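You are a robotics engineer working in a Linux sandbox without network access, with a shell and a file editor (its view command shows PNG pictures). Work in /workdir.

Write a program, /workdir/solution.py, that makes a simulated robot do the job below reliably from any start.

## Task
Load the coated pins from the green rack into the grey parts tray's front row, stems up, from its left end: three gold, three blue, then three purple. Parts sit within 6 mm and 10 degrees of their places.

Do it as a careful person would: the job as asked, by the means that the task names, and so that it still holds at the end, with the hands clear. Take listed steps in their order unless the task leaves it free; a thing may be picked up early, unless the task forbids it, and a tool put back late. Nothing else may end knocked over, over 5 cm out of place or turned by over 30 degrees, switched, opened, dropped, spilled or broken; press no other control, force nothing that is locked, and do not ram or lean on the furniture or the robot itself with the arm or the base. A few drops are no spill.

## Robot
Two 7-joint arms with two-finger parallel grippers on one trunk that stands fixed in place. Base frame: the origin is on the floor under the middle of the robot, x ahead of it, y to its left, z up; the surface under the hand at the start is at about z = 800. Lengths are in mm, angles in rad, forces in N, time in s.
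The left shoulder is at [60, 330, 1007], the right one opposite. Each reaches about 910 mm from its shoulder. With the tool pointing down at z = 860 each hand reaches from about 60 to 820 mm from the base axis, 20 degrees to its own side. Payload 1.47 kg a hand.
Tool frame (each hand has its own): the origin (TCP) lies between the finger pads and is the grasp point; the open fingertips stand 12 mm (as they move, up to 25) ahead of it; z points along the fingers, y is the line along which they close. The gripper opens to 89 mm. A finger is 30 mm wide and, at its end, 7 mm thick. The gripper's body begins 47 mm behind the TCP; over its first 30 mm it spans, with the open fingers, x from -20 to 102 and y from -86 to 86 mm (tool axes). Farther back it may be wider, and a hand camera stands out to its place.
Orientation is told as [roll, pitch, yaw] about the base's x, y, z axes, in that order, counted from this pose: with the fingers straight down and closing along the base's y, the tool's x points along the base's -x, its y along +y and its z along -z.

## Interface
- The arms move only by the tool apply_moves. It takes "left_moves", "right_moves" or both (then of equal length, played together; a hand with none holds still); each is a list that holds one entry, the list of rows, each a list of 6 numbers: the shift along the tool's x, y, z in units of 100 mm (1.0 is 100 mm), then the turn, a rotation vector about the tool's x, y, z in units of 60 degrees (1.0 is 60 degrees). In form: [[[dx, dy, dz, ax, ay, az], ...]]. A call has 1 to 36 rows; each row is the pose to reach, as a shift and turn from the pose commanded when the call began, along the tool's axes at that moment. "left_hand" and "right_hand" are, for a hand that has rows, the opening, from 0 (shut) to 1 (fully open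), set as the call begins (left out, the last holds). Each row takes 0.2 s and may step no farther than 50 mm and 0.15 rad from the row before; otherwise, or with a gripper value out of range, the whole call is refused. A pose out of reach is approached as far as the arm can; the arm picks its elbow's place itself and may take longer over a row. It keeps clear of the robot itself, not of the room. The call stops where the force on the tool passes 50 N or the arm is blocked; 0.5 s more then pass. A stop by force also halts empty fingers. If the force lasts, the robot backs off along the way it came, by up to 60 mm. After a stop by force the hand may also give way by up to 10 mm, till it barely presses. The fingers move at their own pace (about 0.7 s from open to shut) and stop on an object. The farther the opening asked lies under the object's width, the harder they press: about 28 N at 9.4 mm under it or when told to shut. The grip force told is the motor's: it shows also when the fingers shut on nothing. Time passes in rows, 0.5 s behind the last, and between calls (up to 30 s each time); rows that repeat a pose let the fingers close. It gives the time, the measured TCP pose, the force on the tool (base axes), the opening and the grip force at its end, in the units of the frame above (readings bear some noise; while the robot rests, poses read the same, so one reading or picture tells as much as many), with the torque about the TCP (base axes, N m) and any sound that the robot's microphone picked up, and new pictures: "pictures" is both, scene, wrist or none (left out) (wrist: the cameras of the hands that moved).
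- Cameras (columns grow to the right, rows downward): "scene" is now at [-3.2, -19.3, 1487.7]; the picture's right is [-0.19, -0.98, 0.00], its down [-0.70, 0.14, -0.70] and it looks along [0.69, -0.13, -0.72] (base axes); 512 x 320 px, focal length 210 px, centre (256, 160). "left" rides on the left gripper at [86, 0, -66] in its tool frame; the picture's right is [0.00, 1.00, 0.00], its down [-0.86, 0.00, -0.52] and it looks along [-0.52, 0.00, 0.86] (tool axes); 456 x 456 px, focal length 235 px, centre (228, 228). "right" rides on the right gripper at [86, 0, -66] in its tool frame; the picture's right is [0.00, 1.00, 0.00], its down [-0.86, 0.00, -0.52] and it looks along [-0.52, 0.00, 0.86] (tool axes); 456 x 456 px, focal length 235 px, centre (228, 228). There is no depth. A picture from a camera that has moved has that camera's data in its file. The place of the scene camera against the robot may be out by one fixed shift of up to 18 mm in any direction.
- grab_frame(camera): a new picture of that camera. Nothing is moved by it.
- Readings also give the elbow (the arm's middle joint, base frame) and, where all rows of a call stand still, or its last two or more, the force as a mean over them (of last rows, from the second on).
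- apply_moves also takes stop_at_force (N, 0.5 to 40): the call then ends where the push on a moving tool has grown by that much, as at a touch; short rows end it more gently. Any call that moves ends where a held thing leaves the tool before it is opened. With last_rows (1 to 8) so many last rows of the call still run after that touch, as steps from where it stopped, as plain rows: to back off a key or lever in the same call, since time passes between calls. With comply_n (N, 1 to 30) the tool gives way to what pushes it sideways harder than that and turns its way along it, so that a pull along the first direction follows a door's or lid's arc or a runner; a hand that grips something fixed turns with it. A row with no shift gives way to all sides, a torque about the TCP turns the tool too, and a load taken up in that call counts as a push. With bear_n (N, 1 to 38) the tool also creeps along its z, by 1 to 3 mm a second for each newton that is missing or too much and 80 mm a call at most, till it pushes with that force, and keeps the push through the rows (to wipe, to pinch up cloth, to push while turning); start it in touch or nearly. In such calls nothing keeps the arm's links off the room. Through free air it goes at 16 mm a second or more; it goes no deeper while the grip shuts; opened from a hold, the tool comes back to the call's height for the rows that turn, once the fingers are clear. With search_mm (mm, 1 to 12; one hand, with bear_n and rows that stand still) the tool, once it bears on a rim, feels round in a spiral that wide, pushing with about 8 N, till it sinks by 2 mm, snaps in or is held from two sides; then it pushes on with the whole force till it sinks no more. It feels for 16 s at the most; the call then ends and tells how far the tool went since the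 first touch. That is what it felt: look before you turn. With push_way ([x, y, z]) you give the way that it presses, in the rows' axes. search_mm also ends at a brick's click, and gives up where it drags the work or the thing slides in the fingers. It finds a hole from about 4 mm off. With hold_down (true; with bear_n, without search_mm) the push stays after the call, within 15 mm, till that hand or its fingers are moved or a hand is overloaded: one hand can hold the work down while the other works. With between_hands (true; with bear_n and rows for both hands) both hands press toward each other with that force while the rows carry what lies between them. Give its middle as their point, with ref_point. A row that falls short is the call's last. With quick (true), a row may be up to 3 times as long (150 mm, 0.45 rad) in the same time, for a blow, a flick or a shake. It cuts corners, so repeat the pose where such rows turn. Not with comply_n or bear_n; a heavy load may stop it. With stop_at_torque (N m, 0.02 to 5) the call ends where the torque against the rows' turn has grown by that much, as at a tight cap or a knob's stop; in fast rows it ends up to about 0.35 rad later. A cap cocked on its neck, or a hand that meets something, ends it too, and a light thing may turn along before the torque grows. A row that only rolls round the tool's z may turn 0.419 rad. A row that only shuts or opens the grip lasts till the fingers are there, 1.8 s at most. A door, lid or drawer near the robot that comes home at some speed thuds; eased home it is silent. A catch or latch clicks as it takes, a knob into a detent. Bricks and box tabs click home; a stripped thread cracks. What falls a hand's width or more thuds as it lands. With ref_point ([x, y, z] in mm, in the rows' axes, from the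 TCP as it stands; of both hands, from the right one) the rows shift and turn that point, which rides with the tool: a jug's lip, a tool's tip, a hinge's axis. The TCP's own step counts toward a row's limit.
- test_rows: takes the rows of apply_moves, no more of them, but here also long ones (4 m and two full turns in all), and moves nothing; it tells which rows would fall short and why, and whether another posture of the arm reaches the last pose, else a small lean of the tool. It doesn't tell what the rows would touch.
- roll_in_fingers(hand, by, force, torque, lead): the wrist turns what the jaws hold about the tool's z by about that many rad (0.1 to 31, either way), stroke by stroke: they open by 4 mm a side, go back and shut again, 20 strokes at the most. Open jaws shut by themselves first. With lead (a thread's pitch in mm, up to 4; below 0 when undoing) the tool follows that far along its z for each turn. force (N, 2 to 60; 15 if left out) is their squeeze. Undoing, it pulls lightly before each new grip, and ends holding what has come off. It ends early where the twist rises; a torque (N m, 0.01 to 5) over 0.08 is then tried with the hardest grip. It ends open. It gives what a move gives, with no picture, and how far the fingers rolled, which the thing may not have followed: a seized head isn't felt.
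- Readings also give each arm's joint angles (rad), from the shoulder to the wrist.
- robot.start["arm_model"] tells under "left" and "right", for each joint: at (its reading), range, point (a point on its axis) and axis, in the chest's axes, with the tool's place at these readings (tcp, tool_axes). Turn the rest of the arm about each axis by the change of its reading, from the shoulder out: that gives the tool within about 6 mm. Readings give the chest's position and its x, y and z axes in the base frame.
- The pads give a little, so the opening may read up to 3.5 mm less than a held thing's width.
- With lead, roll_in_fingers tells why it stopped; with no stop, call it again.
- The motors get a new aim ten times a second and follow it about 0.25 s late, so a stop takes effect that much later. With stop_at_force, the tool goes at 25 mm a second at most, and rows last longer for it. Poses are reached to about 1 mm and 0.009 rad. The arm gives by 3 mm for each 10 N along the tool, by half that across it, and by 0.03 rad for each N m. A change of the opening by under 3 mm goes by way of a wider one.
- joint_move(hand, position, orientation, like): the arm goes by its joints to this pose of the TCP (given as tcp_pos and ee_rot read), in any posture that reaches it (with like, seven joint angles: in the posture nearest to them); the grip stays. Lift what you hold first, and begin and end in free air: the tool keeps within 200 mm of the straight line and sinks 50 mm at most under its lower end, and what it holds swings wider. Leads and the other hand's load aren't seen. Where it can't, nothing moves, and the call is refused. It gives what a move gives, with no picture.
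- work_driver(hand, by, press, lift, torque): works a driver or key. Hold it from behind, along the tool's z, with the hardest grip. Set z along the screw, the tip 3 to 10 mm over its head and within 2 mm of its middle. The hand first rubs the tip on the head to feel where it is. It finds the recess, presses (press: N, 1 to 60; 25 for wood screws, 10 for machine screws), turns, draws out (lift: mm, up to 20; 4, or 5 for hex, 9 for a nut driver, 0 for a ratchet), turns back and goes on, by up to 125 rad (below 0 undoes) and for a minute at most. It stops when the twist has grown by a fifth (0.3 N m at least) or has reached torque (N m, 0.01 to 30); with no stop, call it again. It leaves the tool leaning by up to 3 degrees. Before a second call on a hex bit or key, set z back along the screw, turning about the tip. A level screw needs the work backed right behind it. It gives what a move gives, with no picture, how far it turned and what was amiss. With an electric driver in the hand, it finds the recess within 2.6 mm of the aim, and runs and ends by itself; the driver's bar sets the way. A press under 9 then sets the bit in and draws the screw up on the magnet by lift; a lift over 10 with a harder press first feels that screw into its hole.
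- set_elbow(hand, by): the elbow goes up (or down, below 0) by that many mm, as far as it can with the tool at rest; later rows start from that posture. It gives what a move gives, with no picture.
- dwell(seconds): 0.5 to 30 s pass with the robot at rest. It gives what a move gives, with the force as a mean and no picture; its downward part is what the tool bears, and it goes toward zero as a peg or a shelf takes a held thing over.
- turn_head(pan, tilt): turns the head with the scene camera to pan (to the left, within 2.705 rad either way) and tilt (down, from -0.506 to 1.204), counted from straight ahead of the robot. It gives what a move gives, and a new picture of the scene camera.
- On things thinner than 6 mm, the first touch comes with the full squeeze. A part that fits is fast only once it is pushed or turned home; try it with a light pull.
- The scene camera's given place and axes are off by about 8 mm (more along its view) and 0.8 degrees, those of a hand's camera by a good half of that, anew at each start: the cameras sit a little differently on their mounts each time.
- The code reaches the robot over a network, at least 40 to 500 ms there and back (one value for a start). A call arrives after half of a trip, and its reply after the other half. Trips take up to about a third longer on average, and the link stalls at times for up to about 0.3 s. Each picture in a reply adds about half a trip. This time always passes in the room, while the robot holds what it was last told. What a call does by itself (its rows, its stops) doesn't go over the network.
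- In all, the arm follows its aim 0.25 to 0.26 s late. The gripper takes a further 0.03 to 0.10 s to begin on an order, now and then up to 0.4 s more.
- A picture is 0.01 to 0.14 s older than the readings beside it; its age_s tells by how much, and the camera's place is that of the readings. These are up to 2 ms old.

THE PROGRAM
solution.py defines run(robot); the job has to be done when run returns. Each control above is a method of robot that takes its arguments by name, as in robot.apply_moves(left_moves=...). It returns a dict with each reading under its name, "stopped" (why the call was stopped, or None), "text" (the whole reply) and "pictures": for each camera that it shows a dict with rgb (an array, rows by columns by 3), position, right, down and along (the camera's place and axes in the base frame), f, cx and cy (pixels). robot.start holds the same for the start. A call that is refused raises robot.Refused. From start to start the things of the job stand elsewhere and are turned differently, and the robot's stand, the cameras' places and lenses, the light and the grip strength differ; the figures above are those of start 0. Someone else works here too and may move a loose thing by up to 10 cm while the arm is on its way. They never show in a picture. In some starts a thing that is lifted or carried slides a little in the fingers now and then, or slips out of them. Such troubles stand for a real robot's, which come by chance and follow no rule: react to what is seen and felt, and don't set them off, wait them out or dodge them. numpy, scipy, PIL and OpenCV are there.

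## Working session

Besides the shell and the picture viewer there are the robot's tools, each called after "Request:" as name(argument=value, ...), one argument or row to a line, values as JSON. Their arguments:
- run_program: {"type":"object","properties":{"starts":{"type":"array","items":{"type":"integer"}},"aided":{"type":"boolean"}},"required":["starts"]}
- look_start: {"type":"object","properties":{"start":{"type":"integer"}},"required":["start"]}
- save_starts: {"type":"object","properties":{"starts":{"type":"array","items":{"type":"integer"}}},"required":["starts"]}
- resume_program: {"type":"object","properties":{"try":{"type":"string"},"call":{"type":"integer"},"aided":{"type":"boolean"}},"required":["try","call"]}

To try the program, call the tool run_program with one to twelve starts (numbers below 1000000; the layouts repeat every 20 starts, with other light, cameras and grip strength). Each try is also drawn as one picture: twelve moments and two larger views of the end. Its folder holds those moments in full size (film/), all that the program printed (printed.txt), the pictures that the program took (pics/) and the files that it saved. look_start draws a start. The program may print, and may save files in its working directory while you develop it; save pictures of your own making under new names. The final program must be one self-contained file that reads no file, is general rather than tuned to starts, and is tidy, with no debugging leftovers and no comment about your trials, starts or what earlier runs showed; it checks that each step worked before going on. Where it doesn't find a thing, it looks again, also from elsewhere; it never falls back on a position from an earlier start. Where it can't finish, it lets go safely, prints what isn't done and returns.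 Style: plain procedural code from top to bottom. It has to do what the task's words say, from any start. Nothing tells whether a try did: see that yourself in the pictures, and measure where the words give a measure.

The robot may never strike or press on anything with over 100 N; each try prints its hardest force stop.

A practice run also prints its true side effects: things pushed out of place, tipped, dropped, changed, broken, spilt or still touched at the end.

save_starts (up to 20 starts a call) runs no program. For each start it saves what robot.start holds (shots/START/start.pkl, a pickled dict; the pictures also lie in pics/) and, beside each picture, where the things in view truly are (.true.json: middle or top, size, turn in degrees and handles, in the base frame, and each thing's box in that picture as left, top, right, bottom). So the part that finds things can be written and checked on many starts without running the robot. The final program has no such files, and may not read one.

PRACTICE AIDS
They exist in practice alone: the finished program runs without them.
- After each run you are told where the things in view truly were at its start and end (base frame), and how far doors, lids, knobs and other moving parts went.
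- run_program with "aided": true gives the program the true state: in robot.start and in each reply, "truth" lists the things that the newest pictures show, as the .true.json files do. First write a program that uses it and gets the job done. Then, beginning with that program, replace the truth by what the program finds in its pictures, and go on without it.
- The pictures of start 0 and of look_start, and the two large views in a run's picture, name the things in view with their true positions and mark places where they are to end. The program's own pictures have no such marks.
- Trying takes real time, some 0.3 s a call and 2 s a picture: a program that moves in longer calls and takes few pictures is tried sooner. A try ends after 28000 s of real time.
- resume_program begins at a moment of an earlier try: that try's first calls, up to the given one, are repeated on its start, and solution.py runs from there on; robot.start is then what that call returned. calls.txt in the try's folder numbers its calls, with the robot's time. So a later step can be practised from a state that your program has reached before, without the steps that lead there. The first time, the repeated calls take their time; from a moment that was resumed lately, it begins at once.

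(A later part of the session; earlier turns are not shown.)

```bash
cd /workdir && cat p1.py
```

```text
"""Loads the coated pins from the green rack into the parts tray's front row.

A hand camera is calibrated on the tray's bores, the pins are found by colour and outline, and each
is seated by touch. A pin that slides in the fingers is measured again; one that falls is searched
for and picked up. Lengths are in mm. A tool's attitude is (turn, lean) in degrees: the turn about
the vertical, toward the hand's own side, and the lean that raises the camera's side.
"""
import itertools

import cv2
import numpy as np
from scipy import ndimage
from scipy.optimize import least_squares
from scipy.spatial.transform import Rotation

ORDER = ["gold"] * 3 + ["blue"] * 3 + ["purple"] * 3
COLOURS = ("gold", "blue", "purple")
UP = np.array([0.0, 0.0, 1.0])

# The robot.
SIDE = {"left": 1, "right": -1}
DOWN = np.diag([-1.0, 1.0, -1.0])
CAMERA = np.array([86.0, 0.0, -66.0])
OVERHEAD = (180, 30)
FULL_OPENING, OPENING = 89.0, 20.0
FINGERTIP, PAD_END, HALF_FINGER = 24.5, 22.5, 15.0

# A pin, measured from its foot.
LENGTH, RADIUS, STEM = 65.0, 6.0, 2.2
COAT, SHOULDER, NECK = 24.5, 42.5, 48.5
WAIST = (COAT + SHOULDER) / 2

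# The tray. Its pose is x, y, z and yaw of the front row's left hole.
PITCH = np.array([31.75, 20.32])
COLUMNS, EMPTY_ROWS = 13, 6
BORE, RIM, CHAMFER, DEPTH = 6.3, 8.4, 2.0, 17.0
TRAY_HEIGHT, RACK_HEIGHT, BENCH_LEVEL = 40.0, 24.0, 800.0


# ---------------------------------------------------------------- geometry

def unit(v):
    return v / np.linalg.norm(v, axis=-1, keepdims=True)


def corners(x, y, z):
    return np.stack(np.meshgrid(x, y, z), -1).reshape(-1, 3).astype(float)


def frame_about(axis, across=None):
    if across is None:
        across = np.cross(axis, [1.0, 0, 0] if abs(axis[0]) < 0.8 else [0, 1.0, 0])
    first = unit(np.cross(across, axis))
    return np.stack([first, np.cross(axis, first), axis], 1)


def tray_axes(tray):
    c, s = np.cos(tray[3]), np.sin(tray[3])
    return np.array([[c, s, 0], [s, -c, 0]])


def on_tray(tray, offsets):
    """Points at the tray's top, so many mm behind and to the right of its first hole."""
    return tray[:3] + np.asarray(offsets, float) @ tray_axes(tray)


def hole_at(tray, index):
    return on_tray(tray, np.asarray(index) * PITCH)


def waist(pin):
    return pin["foot"] + WAIST * pin["axis"]


def line_of(pin):
    """Points along a pin's axis, from its foot to its tip."""
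    return pin["foot"] + np.outer(np.linspace(0, LENGTH, 14), pin["axis"])


def stands(pin):
    return pin["axis"][2] > 0.99


def tool_pose(reply, hand):
    turn = Rotation.from_euler("xyz", reply[hand + "_ee_rot"]).as_matrix()
    return np.array(reply[hand + "_tcp_pos"], float), turn @ DOWN


def tool_axes(hand, attitude):
    return Rotation.from_euler("yz", [attitude[1], SIDE[hand] * attitude[0]], degrees=True).as_matrix() @ DOWN


def upright_lean(axis):
    """The lean that stands up a pin with this axis in the tool's frame."""
    return np.degrees(np.arctan2(axis[0], -axis[2]))


# ---------------------------------------------------------------- pictures

def mount(view, error):
    """The view with its camera moved by the mounting error (mm and mrad, in the camera's axes)."""
    place, axes = view["told"]
    turn = Rotation.from_rotvec(error[3:] / 1000).as_matrix()
    return dict(view, place=place + axes @ error[:3], axes=axes @ turn)


def project(view, points):
    d = (points - view["place"]) @ view["axes"]
    return view["centre"] + view["f"] * d[..., :2] / np.maximum(d[..., 2:], 1.0)


def on_level(view, pixels, z):
    n = (np.asarray(pixels, float) - view["centre"]) / view["f"]
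    rays = np.concatenate([n, np.ones_like(n[..., :1])], -1) @ view["axes"].T
    return view["place"] + rays * (z - view["place"][2]) / np.minimum(rays[..., 2:], -0.05)


def sample(image, pixels):
    return ndimage.map_coordinates(image, [pixels[..., 1], pixels[..., 0]], order=1, output=np.float32)


def level_grid(centre, half, z, step):
    x, y = np.mgrid[-half:half:step, -half:half:step]
    return np.stack([centre[0] + x, centre[1] + y, np.full(x.shape, z)], -1)


def colour_maps(rgb):
    """How surely each pixel is gold, blue, purple or green, from 0 to 1. Wide yellow stains don't count."""
    image = cv2.GaussianBlur(rgb.astype(np.float32), (0, 0), 0.6)
    logs = np.log(image[::4, ::4] + 8)
    image /= np.exp(np.median(logs - logs.mean(2, keepdims=True), axis=(0, 1)))
    r, g, b = np.moveaxis(image / (image.mean(2, keepdims=True) + 12), 2, 0)
    warm, rosy = r - b, (r + b) / 2 - g
    amounts = {
        "gold": (warm - 0.44 * rosy) / 1.1,
        "blue": np.minimum(0.44 * rosy - warm, -warm) / 1.05,
        "purple": (rosy + 0.25 * warm) / 0.6,
        "green": -(rosy + 0.25 * warm) / 0.45,
    }
    stain = cv2.morphologyEx(cv2.GaussianBlur(amounts["gold"], (0, 0), 2), cv2.MORPH_OPEN, np.ones((41, 41)))
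    amounts["gold"] -= np.maximum(stain, 0)
    return {name: np.clip((amount - 0.2) / 0.4, 0, 1) for name, amount in amounts.items()}


def make_view(reply, hand, error):
    """A hand camera's picture with its camera data, its colour maps, the part that the gripper
    leaves free, and the blue areas that are too wide to be pins."""
    picture = reply["pictures"][hand]
    axes = Rotation.from_matrix(np.stack([picture[k] for k in ("right", "down", "along")], 1)).as_matrix()
    view = mount(dict(told=(np.array(picture["position"], float), axes), f=picture["f"],
                      centre=np.array([picture["cx"], picture["cy"]]) - 0.5,
                      grey=cv2.cvtColor(picture["rgb"], cv2.COLOR_RGB2GRAY).astype(np.float32),
                      **colour_maps(picture["rgb"])), error)
    tcp, tool = tool_pose(reply, hand)
    gap = reply[hand + "_opening"] / 2
    free = np.ones(view["grey"].shape, np.uint8)
    free[int(0.84 * len(free)):] = 0
    for s in (1, -1):
        for thick, z in ((8, (-20, 25)), (14, (-20, 6)), (34, (-45, -18))):
            box = corners((-16, 16), (s * gap, s * (gap + thick)), z) @ tool.T + tcp
            cv2.fillConvexPoly(free, cv2.convexHull(np.round(project(view, box)).astype(np.int32)), 0)
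    view["free"] = free.astype(np.float32)
    size = int(32 * view["f"] / max(view["place"][2] - BENCH_LEVEL - RACK_HEIGHT, 100)) | 1
    blue = ndimage.binary_fill_holes(view["blue"] > 0.4).astype(np.uint8)
    block = cv2.morphologyEx(blue, cv2.MORPH_OPEN, cv2.getStructuringElement(cv2.MORPH_ELLIPSE, (size, size)))
    view["block"] = cv2.dilate(block, np.ones((size // 2 | 1,) * 2, np.uint8)).astype(np.float32) * (view["blue"] > 0.1)
    return view


# ---------------------------------------------------------------- seeing the tray

def dark_discs(view, z):
    """Rough centres of bore-sized dark spots on this level."""
    grid = level_grid(view["place"], 1.1 * (view["place"][2] - z), z, 1.0)
    pixels = project(view, grid)
    radius = np.hypot(*np.mgrid[-11:12, -11:12])
    disc, ring = radius < 5.5, (radius > 8) & (radius < 10.6)
    response = cv2.filter2D(sample(np.log(view["grey"] + 25), pixels), -1, ring / ring.sum() - disc / disc.sum())
    plain = view["free"] - sum(view[c] for c in COLOURS + ("green",))
    response *= cv2.erode(sample(cv2.GaussianBlur(plain, (0, 0), 1), pixels), np.ones((13, 13))) > 0.4
    return grid[(response == ndimage.maximum_filter(response, 13)) & (response > 0.12)]


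def fit_rims(view, centres):
    """Centres each bore on both edges of its chamfer. Gives the centres and a score from 0 to 1."""
    angle = np.arange(24) * np.pi / 12
    ways = np.stack([np.cos(angle), np.sin(angle), 0 * angle], 1)
    first, step = 3.0, 0.2
    blur = max(0.5, 0.7 * (view["place"][2] - centres[0, 2]) / view["f"])
    spokes = centres[:, None, None] + ways[:, None] * np.arange(first, 12.01, step)[:, None]
    slope = np.gradient(sample(np.sqrt(view["grey"] + 10), project(view, spokes)), axis=2)
    smooth = ndimage.gaussian_filter1d(slope, blur / step, axis=2)
    to_camera = view["place"] - centres
    parallax = (CHAMFER * (to_camera @ ways.T) / (to_camera[:, 2:] + CHAMFER))[..., None]
    bore, spoke, tried = np.meshgrid(np.arange(len(centres)), np.arange(24), np.arange(-2, 2.01, 0.1), indexing="ij")
    inner, outer = (ndimage.map_coordinates(smooth, [bore, spoke, (r + tried - first) / step], order=1, mode="nearest")
                    for r in (BORE + parallax, RIM))
    alike = np.minimum(np.exp(-((RIM - BORE - parallax) / (2 * blur)) ** 2), 0.7)
    explained = (inner**2 + outer**2 - 2 * alike * inner * outer) / (1 - alike**2)
    explained *= 2 * np.sqrt(np.pi) * blur / step / ((slope**2).sum(2, keepdims=True) + 0.05)
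    shifts = level_grid((0, 0), 1.8, 0, 0.15).reshape(-1, 3)
    shifts = shifts[np.linalg.norm(shifts, axis=1) < 1.95]
    score = explained[:, np.arange(24), np.round((shifts @ ways.T + 2) / 0.1).astype(int)].mean(2)
    best = score.max(1, keepdims=True)
    weight = np.exp((score - best) / 0.01)
    return centres + weight @ shifts / weight.sum(1, keepdims=True), best[:, 0]


def find_lattice(view, z):
    """The bores that form the tray's grid: their centres and (row, column) from an arbitrary one."""
    spots = dark_discs(view, z)
    if len(spots) < 10:
        return None
    spots, score = fit_rims(view, spots)
    spots = spots[score > 0.55]
    gaps = (spots[None] - spots[:, None])[..., :2]
    distance = np.linalg.norm(gaps, axis=2)
    steps = gaps[(distance > 17) & (distance < 24)]
    if len(steps) < 12:
        return None
    yaw = np.angle(-np.sum((steps[:, 0] + 1j * steps[:, 1]) ** 2)) / 2
    pitch = PITCH * np.median(np.hypot(*steps.T)) / PITCH[1]
    places = gaps @ tray_axes([0, 0, 0, yaw])[:, :2].T / pitch
    place = places[(np.abs((places - np.round(places)) * PITCH).max(2) < 2.5).sum(1).argmax()]
    flat = np.c_[spots[:, :2], np.ones(len(spots))]
    for _ in range(3):
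        index = np.round(place)
        good = np.abs((place - index) * PITCH).max(1) < 2.5
        if good.sum() < 10 or np.ptp(index[good], axis=0).min() < 1:
            return None
        place = flat @ np.linalg.lstsq(flat[good], index[good], rcond=None)[0]
    return spots[good], index[good]


def score_holes(view, tray, index):
    """Of these holes, the ones in clear view: their indices, measured centres and scores."""
    centres = hole_at(tray, index)
    around = centres[:, None] + corners((-8, 8), (-8, 8), (0,))
    to_camera = view["place"] - centres
    clear = (sample(view["free"], project(view, around)).min(1) > 0.9) & (np.hypot(*to_camera.T[:2]) < 1.1 * to_camera[:, 2])
    if not clear.any():
        return index[:0], centres[:0], np.zeros(0)
    return (index[clear],) + fit_rims(view, centres[clear])


def sight_holes(view, tray):
    """The empty holes that show where the tray's pose puts them, and their share of those in view
    (None if hardly any are in view)."""
    index, centres, score = score_holes(view, tray, np.mgrid[:EMPTY_ROWS, :COLUMNS].reshape(2, -1).T)
    good = score > 0.62
    return index[good], centres[good], good.mean() if len(good) >= 6 else None


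def solve_tray(sights, tray, error, trust):
    """Fits the tray's pose and the camera's mounting error to (view, indices, pixels) of bores.
    trust: how far the mounting error may leave the given one. Also gives the typical miss in pixels."""
    def misses(v):
        off = [project(mount(view, v[4:]), hole_at(v[:4], index)) - pixels for view, index, pixels in sights]
        return np.concatenate([o.ravel() for o in off] + [(v[4:] - error) / trust])

    rough = least_squares(misses, np.r_[tray, error], x_scale="jac")
    fit = least_squares(misses, rough.x, x_scale="jac", loss="soft_l1", f_scale=0.3)
    return fit.x[:4], fit.x[4:], np.percentile(np.abs(fit.fun), 85)


def find_tray(view, error):
    """The tray's pose from one picture that shows its front edge and one end, or None."""
    lattice = find_lattice(view, BENCH_LEVEL + TRAY_HEIGHT)
    if lattice is None or len(lattice[0]) < 20:
        return None
    centres, index = lattice
    index = index - np.round(np.median(index, axis=0))
    behind, _, origin = np.linalg.lstsq(np.c_[index, np.ones(len(index))], centres, rcond=None)[0]
    tray = np.r_[origin, np.arctan2(behind[1], behind[0])]
    tray, _, miss = solve_tray([(view, index, project(view, centres))], tray, error, 0.01)
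    index, _, score = score_holes(view, tray, np.mgrid[-9:9, -COLUMNS:COLUMNS + 1].reshape(2, -1).T)
    votes = []
    for first in np.mgrid[-8:2, -COLUMNS:2].reshape(2, -1).T:
        row, column = (index - first).T
        inside = (row >= 0) & (column >= 0) & (column < COLUMNS)
        votes.append((np.where(score > 0.62, 1, -0.25 * (row < EMPTY_ROWS))[inside].sum(), tuple(first)))
    votes.sort(reverse=True)
    if miss > 1 or votes[0][0] - votes[1][0] < 0.9:
        return None
    return np.r_[hole_at(tray, votes[0][1]), tray[3]]


# ---------------------------------------------------------------- seeing the pins

def telling(view, colour):
    """The pixels where a pin of this colour would show."""
    others = sum(view[c] for c in COLOURS if c != colour) * (1 - view["block"])
    shown = np.clip(1 - others, 0, 1) * view["free"]
    return shown * (1 - view["block"]) if colour == "blue" else shown


def outline_distance(view, foot, axis, pixels):
    """The pixels' distance from the outline of a pin's coated part, below zero inside."""
    angle = np.arange(20) * np.pi / 10
    ring = np.stack([np.cos(angle), np.sin(angle)], 1) @ frame_about(axis)[:, :2].T
    distance = np.inf
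    for part in (((COAT, RADIUS), (SHOULDER, RADIUS), (NECK, STEM)), ((NECK, STEM), (LENGTH, STEM))):
        points = project(view, np.concatenate([foot + h * axis + r * ring for h, r in part]))
        hull = points[cv2.convexHull(points.astype(np.float32), returnPoints=False)[:, 0]]
        edge = np.roll(hull, -1, 0) - hull
        normal = np.stack([edge[:, 1], -edge[:, 0]], 1) / (np.hypot(*edge.T)[:, None] + 1e-9)
        distance = np.minimum(distance, (pixels @ normal.T - (hull * normal).sum(1)).max(1))
    return distance


def pixels_near(view, foot, axis, margin):
    depth = (foot + WAIST * axis - view["place"]) @ view["axes"][:, 2]
    if depth < 50:
        return np.zeros((0, 2), int)
    ends = project(view, foot + np.outer([COAT, LENGTH], axis))
    span = margin + 1.5 * RADIUS * view["f"] / depth
    low, high = np.clip([ends.min(0) - span, ends.max(0) + span + 1], 0, view["grey"].shape[::-1]).astype(int)
    pixels = np.mgrid[low[0]:high[0], low[1]:high[1]].reshape(2, -1).T
    return pixels[outline_distance(view, foot, axis, pixels) < margin]


def coverage(view, pin):
    """How well the pin's colour fills its outline, from 0 to 1, or None where too little of it shows."""
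    pixels = pixels_near(view, pin["foot"], pin["axis"], 3)
    at = pixels[:, 1], pixels[:, 0]
    distance = outline_distance(view, pin["foot"], pin["axis"], pixels)
    shown, seen = telling(view, pin["colour"])[at], view[pin["colour"]][at]
    inside = distance < 0
    whole = (2 * RADIUS * view["f"] / np.linalg.norm(waist(pin) - view["place"])) ** 2
    if shown[inside].sum() < 0.6 * whole:
        return None
    return (shown * seen)[inside].sum() / (shown[inside].sum() + (shown * seen)[distance > 1].sum())


def fit_pin(views, pin, spread, across=None, slide=0.0):
    """Fits a pin's outline to the views. spread: how far it may lie from the given pin, twice across
    and once along its axis in mm, then in its two tilts in degrees. "match" tells how well it fits."""
    frame = frame_about(pin["axis"], across)

    def pose(v):
        axis = unit(frame @ np.r_[np.radians(v[3:]), 1])
        return waist(pin) + frame[:, :2] @ v[:2] + (v[2] - WAIST) * axis, axis

    def misses(v, patches, soft):
        off = [(0.5 - 0.5 * np.tanh(outline_distance(view, *pose(v), pixels) / soft) - seen) * shown
               for view, pixels, seen, shown in patches]
        return np.concatenate(off + [v / spread])

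    v = np.array([0, 0, slide, 0, 0], float)
    for soft, blur in ((3.0, 2.4), (1.1, 0.3)):
        patches = []
        for view in views:
            pixels = pixels_near(view, *pose(v), 3 + 1.5 * soft)
            at = pixels[:, 1], pixels[:, 0]
            seen = cv2.GaussianBlur(view[pin["colour"]], (0, 0), blur)
            patches.append((view, pixels, seen[at], telling(view, pin["colour"])[at]))
        v = least_squares(misses, v, args=(patches, soft), x_scale=[1, 1, 1, 2, 2], xtol=1e-3, ftol=1e-3, max_nfev=20).x
    pin = dict(pin, **dict(zip(("foot", "axis"), pose(v))))
    covers = [c for c in (coverage(view, pin) for view in views) if c is not None]
    return dict(pin, match=np.mean(covers) if len(covers) >= min(2, len(views)) else 0.0)


def guess_pins(views, colour, first, pixel, floor):
    """An upright, a level and a leaning pin through this pixel of one view, each as it lies best on the
    colour in all views."""
    k = np.arange(600)
    rise = 1 - 2 * k / len(k)
    ways = np.stack([np.sqrt(1 - rise**2) * np.cos(2.4 * k), np.sqrt(1 - rise**2) * np.sin(2.4 * k), rise], 1)
    waists = np.array([on_level(first, pixel, z) for z in floor + np.arange(4, 90, 2.5)])
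    points = waists[:, None, None] + ways[None, :, None] * np.array([-5, 0, 6, 14, 21, 27])[:, None]
    total = count = 0
    for view in views:
        pixels = project(view, points)
        weight = sample(telling(view, colour), pixels)
        total = total + (weight * np.sqrt(sample(cv2.GaussianBlur(view[colour], (0, 0), 1.2), pixels))).sum(2)
        count = count + weight.sum(2)
    score = total / (count + 2) - (waists[:, 2:] - WAIST * np.abs(rise) < floor - 3)
    for band in (rise > 0.95, np.abs(rise) < 0.2, (np.abs(rise) > 0.2) & (rise < 0.95)):
        i, j = np.unravel_index(np.where(band, score, -9).argmax(), score.shape)
        yield dict(colour=colour, foot=waists[i] - WAIST * ways[j], axis=ways[j])


def without(views, pins):
    """The views less the pixels that these pins cover."""
    views = [dict(view, free=view["free"].copy()) for view in views]
    for view in views:
        for pin in pins:
            pixels = pixels_near(view, pin["foot"], pin["axis"], 1.5)
            view["free"][pixels[:, 1], pixels[:, 0]] = 0
    return views


def best_pose(views, guesses, floor):
    """The best fit from these guesses, each taken either way round. A pin counts as standing or as
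    lying level if that fits about as well."""
    def along(pin, axis):
        return dict(pin, foot=pin["foot"] + (WAIST + 6) * (pin["axis"] - axis), axis=axis)

    best = dict(match=0.0)
    for guess, way in itertools.product(guesses, (1, -1)):
        free = fit_pin(views, along(guess, way * guess["axis"]), [10, 10, 10, 30, 30])
        choices = [dict(free, match=free["match"] - 0.04)]
        if free["axis"][2] > 0.8:
            choices.append(fit_pin(views, along(free, UP), [5, 5, 8, 0.02, 0.02]))
        elif abs(free["axis"][2]) < 0.25:
            level = unit(free["axis"] * [1, 1, 0])
            choices.append(fit_pin(views, along(free, level), [5, 5, 8, 0.02, 10], np.cross(UP, level)))
        for pin in choices:
            if pin["match"] > best["match"] and line_of(pin)[:, 2].min() > floor - 3:
                best = pin
        if best["match"] > 0.76 and stands(best):
            break
    return best


def find_pins(views, floor, expected):
    """The coated pins that show in at least two views: those expected that are there, then any others.
    expected: pairs of a pin and how far it may lie from there."""
    def is_new(pin):
        return pin["match"] > 0.6 and all(np.linalg.norm(waist(other) - waist(pin)) > 10 for other in pins)

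    pins, rest = [], views
    for pin, play in expected:
        pin = fit_pin(rest, pin, [play, play, 2 * play, 0.02, 0.02])
        if is_new(pin):
            pins.append(pin)
            rest = without(rest, [pin])
    confirmed = len(pins)
    for colour in COLOURS:
        untried = np.ones((len(views),) + views[0]["free"].shape, np.uint8)
        for _ in range(10):
            thick = [cv2.distanceTransform((view[colour] * telling(view, colour) > 0.5) * mask, cv2.DIST_L2, 5)
                     * (view["place"][2] - floor - 35) / view["f"] for view, mask in zip(rest, untried)]
            n = int(np.argmax([t.max() for t in thick]))
            if thick[n].max() < 3.5:
                break
            smooth = cv2.GaussianBlur(thick[n], (0, 0), 2) * (thick[n] > 0.8 * thick[n].max())
            v, u = np.unravel_index(smooth.argmax(), smooth.shape)
            cv2.circle(untried[n], (int(u), int(v)), 9, 0, -1)
            pin = best_pose(rest, guess_pins(rest, colour, rest[n], (u, v), floor), floor)
            if is_new(pin):
                pins.append(pin)
                rest = without(rest, [pin])
    refitted = []
    for k, pin in enumerate(pins):
        own = without(views, pins[:k] + pins[k + 1:])
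        refitted.append(dict(pin if k < confirmed or stands(pin) else best_pose(own, [pin], floor), views=own))
    return [pin for pin in refitted if pin["match"] > 0.6]


def find_block(views, key, centre, half, floor):
    """The largest green or blue rack near this centre, as (x, y, half length, half width, yaw), or None."""
    grid = level_grid(centre, half, floor + RACK_HEIGHT, 2.0)
    somewhere, everywhere = False, True
    for view in views:
        pixels = project(view, grid)
        seen = sample(view[key], pixels) > 0.4
        hidden = sample(view["free"] - sum(view[c] for c in COLOURS) * (1 - view["block"]), pixels) < 0.7
        somewhere, everywhere = somewhere | seen, everywhere & (seen | hidden)
    mask = ndimage.binary_opening(ndimage.binary_closing(somewhere & everywhere, iterations=4), iterations=3)
    labels, count = ndimage.label(mask)
    if not count:
        return None
    points = grid[labels == 1 + np.argmax(np.bincount(labels.ravel())[1:])]
    (x, y), (length, width), angle = cv2.minAreaRect(points[:, :2].astype(np.float32))
    return (x, y, length / 2 + 1, width / 2 + 1, np.radians(angle)) if length * width > 4000 else None
```

```bash
cd /workdir && cat p2.py
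```

```text
# ---------------------------------------------------------------- moving

def reach(hand, tcp, attitude):
    """How many mm the arm has to spare at this pose."""
    fingers = tool_axes(hand, attitude)[:, 2]
    wrist = tcp - 247 * fingers - [60, 330 * SIDE[hand], 1007]
    along = wrist @ fingers
    return 649 - np.hypot(along, np.linalg.norm(wrist - along * fingers) - 76)


def pose_now(job, hand):
    tcp, tool = tool_pose(job["reply"], hand)
    turn = SIDE[hand] * np.degrees(np.arctan2(-tool[0, 1], tool[1, 1]))
    turn = job["turn"][hand] + (turn - job["turn"][hand] + 180) % 360 - 180
    return tcp, np.array([turn, np.degrees(np.arctan2(tool[2, 0], -tool[2, 2]))])


def path_through(job, hand, stops, step, swing):
    """Poses from the present one through the stops, at most so many mm and degrees apart."""
    path = [pose_now(job, hand)]
    for tcp, attitude in stops:
        start, first = path[-1]
        count = max(1, int(np.ceil(max(np.linalg.norm(tcp - start) / step, np.linalg.norm(attitude - first) / swing))))
        path += [(start + (tcp - start) * k / count, first + (attitude - first) * k / count) for k in range(1, count + 1)]
    return path[1:]


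def rows_for(job, hand, path):
    here, tool = job["aim"][hand]
    rows = [np.r_[tool.T @ (tcp - here) / 100, Rotation.from_matrix(tool.T @ tool_axes(hand, attitude)).as_rotvec() * 3 / np.pi]
            for tcp, attitude in path]
    return {hand + "_moves": [np.array(rows).tolist()]}


def note_aim(job, hand, tcp, attitude):
    """Keeps track of the commanded pose, round which the reached poses scatter. A stop resets it."""
    here, tool = tool_pose(job["reply"], hand)
    aimed = tool_axes(hand, attitude)
    share = 1.0 if job["reply"]["stopped"] or np.linalg.norm(here - tcp) > 3.5 else 0.3
    turn = Rotation.from_matrix(tool @ aimed.T).as_rotvec()
    job["aim"][hand] = tcp + share * (here - tcp), Rotation.from_rotvec(share * turn).as_matrix() @ aimed


def move(job, hand, stops, opening=None, look=False, step=35, touch=None):
    """Goes through (tcp, attitude) stops. touch: the force that ends the move. True if it ran to its end."""
    path = path_through(job, hand, stops, step, 7)
    path.append(path[-1])
    options = {} if touch is None else {"stop_at_force": touch}
    if opening is not None:
        options[hand + "_hand"] = opening / FULL_OPENING
    for part in np.array_split(np.arange(len(path)), (len(path) + 35) // 36):
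        last = part[-1] == len(path) - 1
        rows = rows_for(job, hand, [path[k] for k in part])
        job["reply"] = job["robot"].apply_moves(pictures="wrist" if look and last else "none", **rows, **options)
        job["turn"][hand] = (path[part[0]][1][0] + path[part[-1]][1][0]) / 2
        job["turn"][hand] = pose_now(job, hand)[1][0]
        note_aim(job, hand, *path[part[-1]])
        if job["reply"]["stopped"]:
            return False
    return np.linalg.norm(pose_now(job, hand)[0] - path[-1][0]) < 12


def shift(job, hand, by, **options):
    tcp, attitude = pose_now(job, hand)
    return move(job, hand, [(tcp + by, attitude)], **options)


def safe_height(job):
    """The TCP's height at which the fingers, and a pin in them, pass over all pins."""
    return job["tray"][2] + (125 if job["held"] else 90)


def route(job, start, goal):
    """Stops that lead up, across at a safe height and down to the goal."""
    height = safe_height(job)
    return [(np.r_[tcp[:2], max(tcp[2], height)], attitude) for tcp, attitude in (start, goal)] + [goal]


def travel(job, hand, tcp, attitude, **options):
    return move(job, hand, route(job, pose_now(job, hand), (tcp, attitude)), **options)


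def park(job, hand):
    return travel(job, hand, np.array([300, 330 * SIDE[hand], 1120]), (0, 0))


def current_view(job, hand):
    if hand not in job["reply"]["pictures"]:
        job["reply"] = dict(job["reply"], pictures=job["robot"].grab_frame(camera=hand)["pictures"])
    return make_view(job["reply"], hand, job["error"].get(hand, np.zeros(6)))


def look_from(job, hand, camera, attitude=OVERHEAD):
    """A view with the hand's camera at this place, or as near to it as the arm reaches with ease."""
    tcp = camera - tool_axes(hand, attitude) @ CAMERA
    while reach(hand, tcp, attitude) < 25:
        tcp = tcp + 10 * unit(np.array([200, 200 * SIDE[hand], tcp[2]]) - tcp)
    travel(job, hand, tcp, attitude, look=True, opening=None if job["held"] else OPENING)
    return current_view(job, hand)


# ---------------------------------------------------------------- finding things

def floor_level(job):
    return job["tray"][2] - TRAY_HEIGHT


def locate_tray(job, hand):
    """Looks for the tray, first over where it was last seen, then along the front of the bay."""
    error = job["error"].get(hand, np.zeros(6))
    spots = [on_tray(job["tray"], offset) + 250 * UP for offset in ((10, 70), (-10, 140))] if job["tray_seen"] else []
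    spots += [np.array([x, y * SIDE[hand], 1130]) for x in (490, 580) for y in (20, -130, 200)]
    for spot in spots:
        tray = find_tray(look_from(job, hand, spot), error)
        if tray is not None:
            if job["tray_seen"] and hand in job["error"]:
                tray[2] = job["tray"][2]
            job["tray"], job["tray_seen"] = tray, True
            return True
    return False


def calibrate(job, hand):
    """Finds how the hand's camera really sits, and the tray's exact pose, from views of the bores."""
    for spot in ((50, 70), (70, 20)):
        tray, error, sights = job["tray"], np.zeros(6), []
        for attitude, height in (((180, 30), 240), ((180, 5), 175), ((135, 15), 180), ((90, 25), 185), ((50, 5), 175)):
            side = tool_axes(hand, attitude)[:, 0] * [1, 1, 0]
            view = mount(look_from(job, hand, on_tray(tray, spot) + height * UP + (30 - attitude[1]) * 2 * side, attitude), error)
            lattice = find_lattice(view, tray[2])
            if lattice is None:
                continue
            centres, index = lattice
            index = index + np.round(np.median((centres - tray[:3]) @ tray_axes(tray).T / PITCH - index, axis=0))
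            sights.append((view, index, project(view, centres)))
            tray, error, _ = solve_tray(sights, tray, np.zeros(6), 4.0)
        if len(sights) < 4:
            continue
        views = [mount(view, error) for view, _, _ in sights]
        sights = [(view, index, project(view, centres))
                  for view in views for index, centres, _ in [sight_holes(view, tray)]]
        tray, error, miss = solve_tray(sights, tray, error, 10.0)
        if miss < 0.6 and sum(len(index) >= 8 for _, index, _ in sights) >= 4:
            job["tray"], job["error"][hand] = tray, error
            return True
        locate_tray(job, hand)
    return False


def use_hand(job, hand):
    """Makes this the working hand, with the other one out of its way and its camera calibrated."""
    if hand != job["hand"]:
        park(job, job["hand"])
        job["hand"] = hand
    return hand in job["error"] or calibrate(job, hand)


def seat_of(job, index):
    return hole_at(job["tray"], index) - DEPTH * UP


def survey(job, centre):
    """Looks round this point from three sides. Renews what is known of the pins that show there,
    unless they were seen from nearer by."""
    def distance(pin):
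        return np.linalg.norm((waist(pin) - centre)[:2])

    hand, floor = job["hand"], floor_level(job)
    centre = np.r_[centre[:2], floor]
    views = [look_from(job, hand, centre + offset) for offset in ((-35, 0, 240), (-95, 70, 235), (-95, -70, 235))]
    seated = [dict(colour=colour, foot=seat_of(job, (0, k)), axis=UP) for k, colour in enumerate(ORDER)]
    near, far = [], []
    for pin in job["pins"]:
        shows = distance(pin) < 30 or sum(coverage(view, pin) is not None for view in views) >= 2
        limit = 130 if place_of(job, pin) is not None else pin["range"] + 10
        (near if shows and distance(pin) < limit else far).append(pin)
    fixed = far + [pin for pin in seated if distance(pin) < 130]
    found = find_pins(views, floor, [(pin, 0.05) for pin in fixed] + [(pin, 1.0) for pin in near if stands(pin)])
    job["pins"] = far + [dict(pin, range=distance(pin)) for pin in found if distance(pin) < 220
                         and all(np.linalg.norm(waist(pin) - waist(other)) > 12 for other in far)]
    return views


def survey_rack(job):
    """Finds the green rack round the tray, then its pins and the racks' outlines."""
    floor = floor_level(job)
    for offset in ((40, -90), (40, -300), (-130, 60), (40, 260), (220, -150)):
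        view = look_from(job, job["hand"], on_tray(job["tray"], offset) + 270 * UP)
        rack = find_block([view], "green", view["place"], 300, floor)
        if rack is None:
            continue
        views = survey(job, np.array(rack[:2]))
        blocks = [find_block(views, key, rack, 200, floor) for key in ("green", "block")]
        if blocks[0] is not None:
            job["racks"] = [block for block in blocks if block is not None]
            return True
    return False


def lacking(job):
    return [colour for colour in COLOURS if sum(pin["colour"] == colour for pin in job["pins"]) < ORDER.count(colour)]


def search(job, centre):
    """Looks here, and then all round the tray, till every pin is accounted for."""
    offsets = ((60, -120), (50, 90), (-130, 90), (-130, -120), (200, -120), (60, -300), (60, 260), (-270, 0), (-150, -330))
    spots = [on_tray(job["tray"], offset) for offset in offsets]
    for spot in [centre] + sorted(spots, key=lambda spot: np.linalg.norm(spot - centre)):
        survey(job, spot)
        for _ in range(3):
            doubtful = [pin for pin in job["pins"] if pin["range"] > (100 if stands(pin) else 45) and place_of(job, pin) is None]
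            if doubtful:
                survey(job, waist(doubtful[0]))
        if not lacking(job):
            break


def place_of(job, pin):
    """The place in the front row that this pin rightly fills, or None."""
    for k, colour in enumerate(ORDER):
        off = pin["foot"] - seat_of(job, (0, k))
        if pin["colour"] == colour and np.hypot(*off[:2]) < 3 and abs(off[2]) < 4.5 and stands(pin):
            return k
    return None


def open_places(job):
    filled = {place_of(job, pin) for pin in job["pins"]}
    return [k for k in range(len(ORDER)) if k not in filled]


# ---------------------------------------------------------------- planning

def obstacles(job, but):
    """What stands about, as upright columns: x, y, half length, half width, yaw, rounding and top."""
    tray, floor = job["tray"], floor_level(job)
    columns = [(*tray[:2], 2000, 2000, 0, 0, floor)] + [(*rack, 0, floor + RACK_HEIGHT) for rack in job["racks"]]
    plate, handles, steel_pins = (127, 117, 142, 167, 0), (127, 117, 70, 206, -4), (222, 122, 39, 129, LENGTH - DEPTH)
    for behind, right, length, width, height in (plate, handles, steel_pins):
        columns.append((*on_tray(tray, (behind, right))[:2], length, width, tray[3], 0, tray[2] + height))
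    for pin in job["pins"]:
        if pin is not but:
            standing = abs(pin["axis"][2])
            for h in (0, NECK - 3, LENGTH) if standing > 0.99 else np.linspace(2, LENGTH - 1, 14):
                x, y, z = pin["foot"] + h * pin["axis"]
                radius = RADIUS if h < NECK else STEM
                columns.append((x, y, 0, 0, 0, radius, z + radius * np.sqrt(1 - min(standing, 1) ** 2)))
    return np.array(columns)


def clearance(columns, points):
    points = points[points[:, 2] < max(columns[:, 6].max(), points[:, 2].min()) + 8]
    x, y, length, width, yaw, rounding, top = columns.T
    dx, dy, above = points[:, :1] - x, points[:, 1:2] - y, points[:, 2:] - top
    a = np.abs(dx * np.cos(yaw) + dy * np.sin(yaw)) - length
    b = np.abs(dy * np.cos(yaw) - dx * np.sin(yaw)) - width
    beside = np.hypot(np.maximum(a, 0), np.maximum(b, 0)) + np.minimum(np.maximum(a, b), 0) - rounding
    return (np.hypot(np.maximum(beside, 0), np.maximum(above, 0)) + np.minimum(np.maximum(beside, above), 0)).min()


def gripper_points(inner, outer):
    """Points that fill the gripper while each finger is from inner to outer mm off the middle, in the tool's frame."""
    f = HALF_FINGER
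    boxes = [((-27, 27), (-60, 60), (-130, -45), 7), ((64, 106), (-18, 18), (-130, -45), 7),
             ((-50, -27), (-22, 22), (-145, -80), 7), ((-50, 50), (-50, 50), (-200, -130), 12),
             ((-65, 65), (-65, 65), (-300, -200), 22)]
    for s in (1, -1):
        boxes += [((-f, f), (s * inner, s * (outer + 7)), (5, FINGERTIP), 3.3),
                  ((-f, f), (s * inner, s * (outer + 12)), (-18, 5), 4),
                  ((-f, f), (s * inner, s * (outer + 18)), (-26, -18), 4),
                  ((-f, f), (s * inner, s * (outer + 30)), (-45, -26), 5)]
    return np.concatenate([corners(*(np.linspace(a, b, int(abs(b - a) / step) + 2) for a, b in box))
                           for *box, step in boxes])


GRIPPING, SHUT = gripper_points(RADIUS, OPENING / 2), gripper_points(0, 0)


def pose_cost(job, hand, tcp, attitude, columns, shape=GRIPPING):
    """How awkward this pose is, or None if the arm can't take it or the gripper would touch something."""
    tool = tool_axes(hand, attitude)
    wrist = tcp - 247 * tool[:, 2]
    bearing = np.degrees(np.arctan2(SIDE[hand] * wrist[1] - 330, wrist[0] - 60))
    beside_tray = (wrist - job["tray"][:3]) @ tray_axes(job["tray"])[1]
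    spare = min(reach(hand, tcp, attitude), reach(hand, np.r_[tcp[:2], job["tray"][2] + 125], attitude))
    if spare < 12 or not -10 < attitude[0] - bearing < 320 or not -480 < beside_tray < 300:
        return None
    points = shape @ tool.T + tcp
    if clearance(columns, points[::17]) < 0.2 or clearance(columns, points) < 0.2:
        return None
    return 2 * max(0, 4 - clearance(columns, points + 4 * UP)) + 0.3 * max(0, 30 - spare)


def grips(hand, pin):
    """Ways to hold a pin: (cost, attitude, the pin's foot and axis in the tool's frame)."""
    if abs(pin["axis"][2]) > 0.99:
        attitudes = [(turn, lean) for turn in (180, 150, 210, 120, 90, 240) for lean in (0, 8, 15, 22, 30, 38)]
    else:
        heading = SIDE[hand] * np.degrees(np.arctan2(-pin["axis"][1], -pin["axis"][0]))
        attitudes = [(turn, lean) for turn in heading + np.arange(-360, 541, 180) if -75 < turn < 340
                     for lean in (-35, -25, -17, -10, -5, 0, 10, 20, 30, 40)]
    for attitude in attitudes:
        axis = unit(tool_axes(hand, attitude).T @ pin["axis"] * [1, 0, 1])
        normal = np.array([-axis[2], 0, axis[0]])
        for bare in (DEPTH + 2.5, 15, 11.5, 24, 28, 32) + (() if stands(pin) else (4, -4, -12, -18)):
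            for beyond in (8, 6.5, 5, 4, 3, 2, 1, 0, -1, -2.5, -4, -6):
                foot = FINGERTIP * UP - beyond * np.sign(normal[2] + 0.5) * normal - (bare + HALF_FINGER * abs(axis[0])) * axis
                body = foot + np.outer(np.arange(0.5, SHOULDER), axis)
                hold = np.sum((np.abs(body[:, 0]) < HALF_FINGER - 1) & (body[:, 2] < PAD_END - 0.5))
                if hold >= 7:
                    cost = max(0, 21 - hold) + 1.2 * np.clip(DEPTH + 2.5 - bare, 0, 10) + 0.04 * abs(attitude[0] - 180) + 0.1 * abs(beyond)
                    yield cost, attitude, foot, axis


def lowest_finger(foot, axis):
    """How far above a held pin's foot the fingers end."""
    return (FINGERTIP * UP - foot) @ axis - HALF_FINGER * abs(axis[0])


def destinations(job, hand, place, foot, axis):
    """Where to put a pin held like this, best first: (cost, hole or None, tcp, attitude). The choices are
    its place, a spare hole in which to take it anew from above, and lying on the bench."""
    lean = upright_lean(axis)
    if place is None:
        holes = [(0, (2, column)) for column in range(0, COLUMNS, 2)]
    else:
        holes = [(0, (0, place))] + [(20 + 2 * row + k, (row, place + 2 + k)) for row in (0, 1) for k in (0, 1)]
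    if -20 < lean < 86 and lowest_finger(foot, axis) > 11:
        short = max(0, DEPTH + 2 - lowest_finger(foot, axis))
        for cost, hole in holes:
            for turn in (90, 270, 180, 150, 210, 120) if lean < 45 else (180, 160, 200, 135, 225, 90):
                attitude = (turn, lean)
                tcp = seat_of(job, hole) + short * UP - tool_axes(hand, attitude) @ foot
                yield cost + 0.3 * max(0, lean - 75) + (8 if turn == 270 else 0), hole, tcp, attitude
    attitude = (180, lean - 90) if lean > 0 else (0, lean + 90)
    if -50 < attitude[1] < 70:
        tool = tool_axes(hand, attitude)
        for right in (-60, 40):
            tcp = on_tray(job["tray"], (-170, right))
            lowest = min((GRIPPING @ tool.T)[:, 2].min(), (tool @ foot)[2] - RADIUS)
            yield 50, None, np.r_[tcp[:2], floor_level(job) + 1 - lowest], attitude


def best_destination(job, hand, place, foot, axis, columns, only_bench=False):
    best = None
    pins = columns[columns[:, 5] > 0]
    for cost, hole, tcp, attitude in destinations(job, hand, place, foot, axis):
        if (best is not None and cost >= best["cost"]) or (only_bench and hole is not None):
            continue
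        if hole is not None and len(pins):
            gap = np.hypot(*(pins[:, :2] - hole_at(job["tray"], hole)[:2]).T) - pins[:, 5]
            if gap[pins[:, 6] > job["tray"][2]].min(initial=99) < (30 if place is None else RADIUS + 1):
                continue
        extra = pose_cost(job, hand, tcp, attitude, columns)
        if extra is not None and (best is None or cost + extra < best["cost"]):
            best = dict(cost=cost + extra, hole=hole, tcp=tcp, attitude=attitude)
    return best


def in_reach(job, hand, poses):
    stops, start = [], pose_now(job, hand)
    for pose in poses:
        stops += route(job, start, pose)
        start = pose
    rows = rows_for(job, hand, path_through(job, hand, stops, 1000, 45))
    return "fall short" not in job["robot"].test_rows(**rows)["text"]


def failed_on(job, pin):
    """The hands and attitudes that have failed on this pin where it is now."""
    return [(hand, attitude) for hand, attitude, spot in job["failed"] if np.linalg.norm(spot - waist(pin)) < 4]


def plan_for(job, pin, place):
    """The best hand, grip and destination for bringing this pin to this place (None: out of the way), or None."""
    columns = obstacles(job, pin)
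    options = [(cost + (0 if hand == job["hand"] else 25), hand, *grip) for hand in SIDE for cost, *grip in grips(hand, pin)]
    failed = failed_on(job, pin)
    plans = []
    for cost, hand, attitude, foot, axis in sorted(options, key=lambda option: option[0]):
        if len(plans) > 12 or (plans and cost > plans[0]["cost"] + 3):
            break
        tcp = pin["foot"] - tool_axes(hand, attitude) @ foot
        extra = pose_cost(job, hand, tcp, attitude, columns)
        goal = None if extra is None else best_destination(job, hand, place, foot, axis, columns)
        if goal is not None:
            extra += 15 * sum(h == hand and np.abs(np.subtract(a, attitude)).max() < 8 for h, a in failed)
            plans.append(dict(cost=cost + extra + goal["cost"], hand=hand, pin=pin, place=place, foot=foot,
                              tcp=tcp, attitude=attitude, goal=goal))
            plans.sort(key=lambda plan: plan["cost"])
    for plan in plans:
        if in_reach(job, plan["hand"], [(plan["tcp"], plan["attitude"]), (plan["goal"]["tcp"], plan["goal"]["attitude"])]):
            return plan
    return None


def pushes(hand, pin):
    """Ways to push a lying pin along itself with the shut fingers: (cost, tcp, attitude, stroke,
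    points along the pin's axis as it should then lie)."""
    for way, veer, length in itertools.product((1, -1), (0, 20, -20, 35, -35), (40, 20)):
        line = line_of(pin)[::way]
        ahead = unit((line[-1] - line[0]) * [1, 1, 0])
        aside = np.cross(UP, ahead)
        stroke = length * (np.cos(np.radians(veer)) * ahead + np.sin(np.radians(veer)) * aside)
        far_end = line[0] + (stroke @ ahead + np.sqrt(LENGTH**2 - (stroke @ aside) ** 2)) * ahead
        after = np.linspace(line[0] + stroke, far_end, len(line))[::way]
        heading = SIDE[hand] * np.degrees(np.arctan2(ahead[1], ahead[0]))
        for quarter, lean, side in itertools.product(range(-1, 6), (0, 15, 30), (0, 2, -2, 4, -4, 8, -8, 11, -11)):
            attitude = (heading + 90 * quarter, lean)
            if 45 < attitude[0] < 300 and (lean == 0 if quarter % 2 else abs(side) < 5):
                tips = corners((-HALF_FINGER, HALF_FINGER), (-7, 7), (FINGERTIP - RADIUS, FINGERTIP)) @ tool_axes(hand, attitude).T
                tcp = line[0] - (4 + (tips @ ahead).max()) * ahead + side * aside - (1 + tips[:, 2].min()) * UP
                yield 0.05 * abs(veer) + 0.1 * lean + 0.4 * abs(side) - 0.05 * length, tcp, attitude, stroke, after


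def push_plan(job, pin):
    """The best push that brings a pin on the bench into the open, or toward the robot, or None."""
    columns = obstacles(job, pin)
    walls = columns[columns[:, 6] > floor_level(job) + 2 * RADIUS]
    options = []
    for hand in SIDE:
        for cost, tcp, attitude, stroke, after in pushes(hand, pin):
            cost += 0.15 * stroke[0] - min(clearance(walls, after[3:8]), 25) + (0 if hand == job["hand"] else 25)
            if clearance(walls, np.r_[after, (after + line_of(pin)) / 2]) > 1:
                options.append((cost + 15 * failed_on(job, pin).count((hand, attitude)), hand, tcp, attitude, stroke))
    for _, hand, tcp, attitude, stroke in sorted(options, key=lambda option: option[0]):
        if (all(pose_cost(job, hand, tcp + part * stroke, attitude, columns, SHUT) is not None for part in (0, 1, 0.35, 0.7))
                and in_reach(job, hand, [(tcp, attitude), (tcp + stroke, attitude)])):
            return dict(hand=hand, pin=pin, tcp=tcp, attitude=attitude, stroke=stroke)
    return None


def clearing_plan(job, stray):
    """A plan that takes a standing pin beside this fallen one out of the way, or None."""
    def distance(pin):
        return np.linalg.norm((line_of(stray)[2:9] - pin["foot"])[:, :2], axis=1).min()

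    for pin in sorted((pin for pin in job["pins"] if stands(pin) and distance(pin) < 30), key=distance):
        plan = plan_for(job, pin, None)
        if plan is not None:
            return plan
    return None


def rescue_plan(job, pin, place):
    """A plan for a fallen pin: to grip it, or else to make room round it."""
    plan = plan_for(job, pin, place)
    if plan is not None and len(failed_on(job, pin)) < 2:
        return plan
    on_bench = line_of(pin)[:, 2].min() < floor_level(job) + 2 * RADIUS
    return (push_plan(job, pin) if on_bench else None) or clearing_plan(job, pin) or plan


def next_plan(job):
    """A plan for a fallen pin, else for the first open place, or None. Pins that stand outside the
    rack go before those in it."""
    places = open_places(job)
    for pin in job["pins"]:
        if not stands(pin) and sum(stands(other) and other["colour"] == pin["colour"] for other in job["pins"]) < 3:
            return rescue_plan(job, pin, next(place for place in places if ORDER[place] == pin["colour"]))
    rack = np.r_[job["racks"][0][:2], floor_level(job)]
    pins = [pin for pin in job["pins"] if stands(pin) and pin["colour"] == ORDER[places[0]] and place_of(job, pin) is None]
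    for pin in sorted(pins, key=lambda pin: (np.linalg.norm(pin["foot"] - rack) < 90, pin["foot"][0])):
        plan = plan_for(job, pin, places[0])
        if plan is not None:
            return plan
    return None
```

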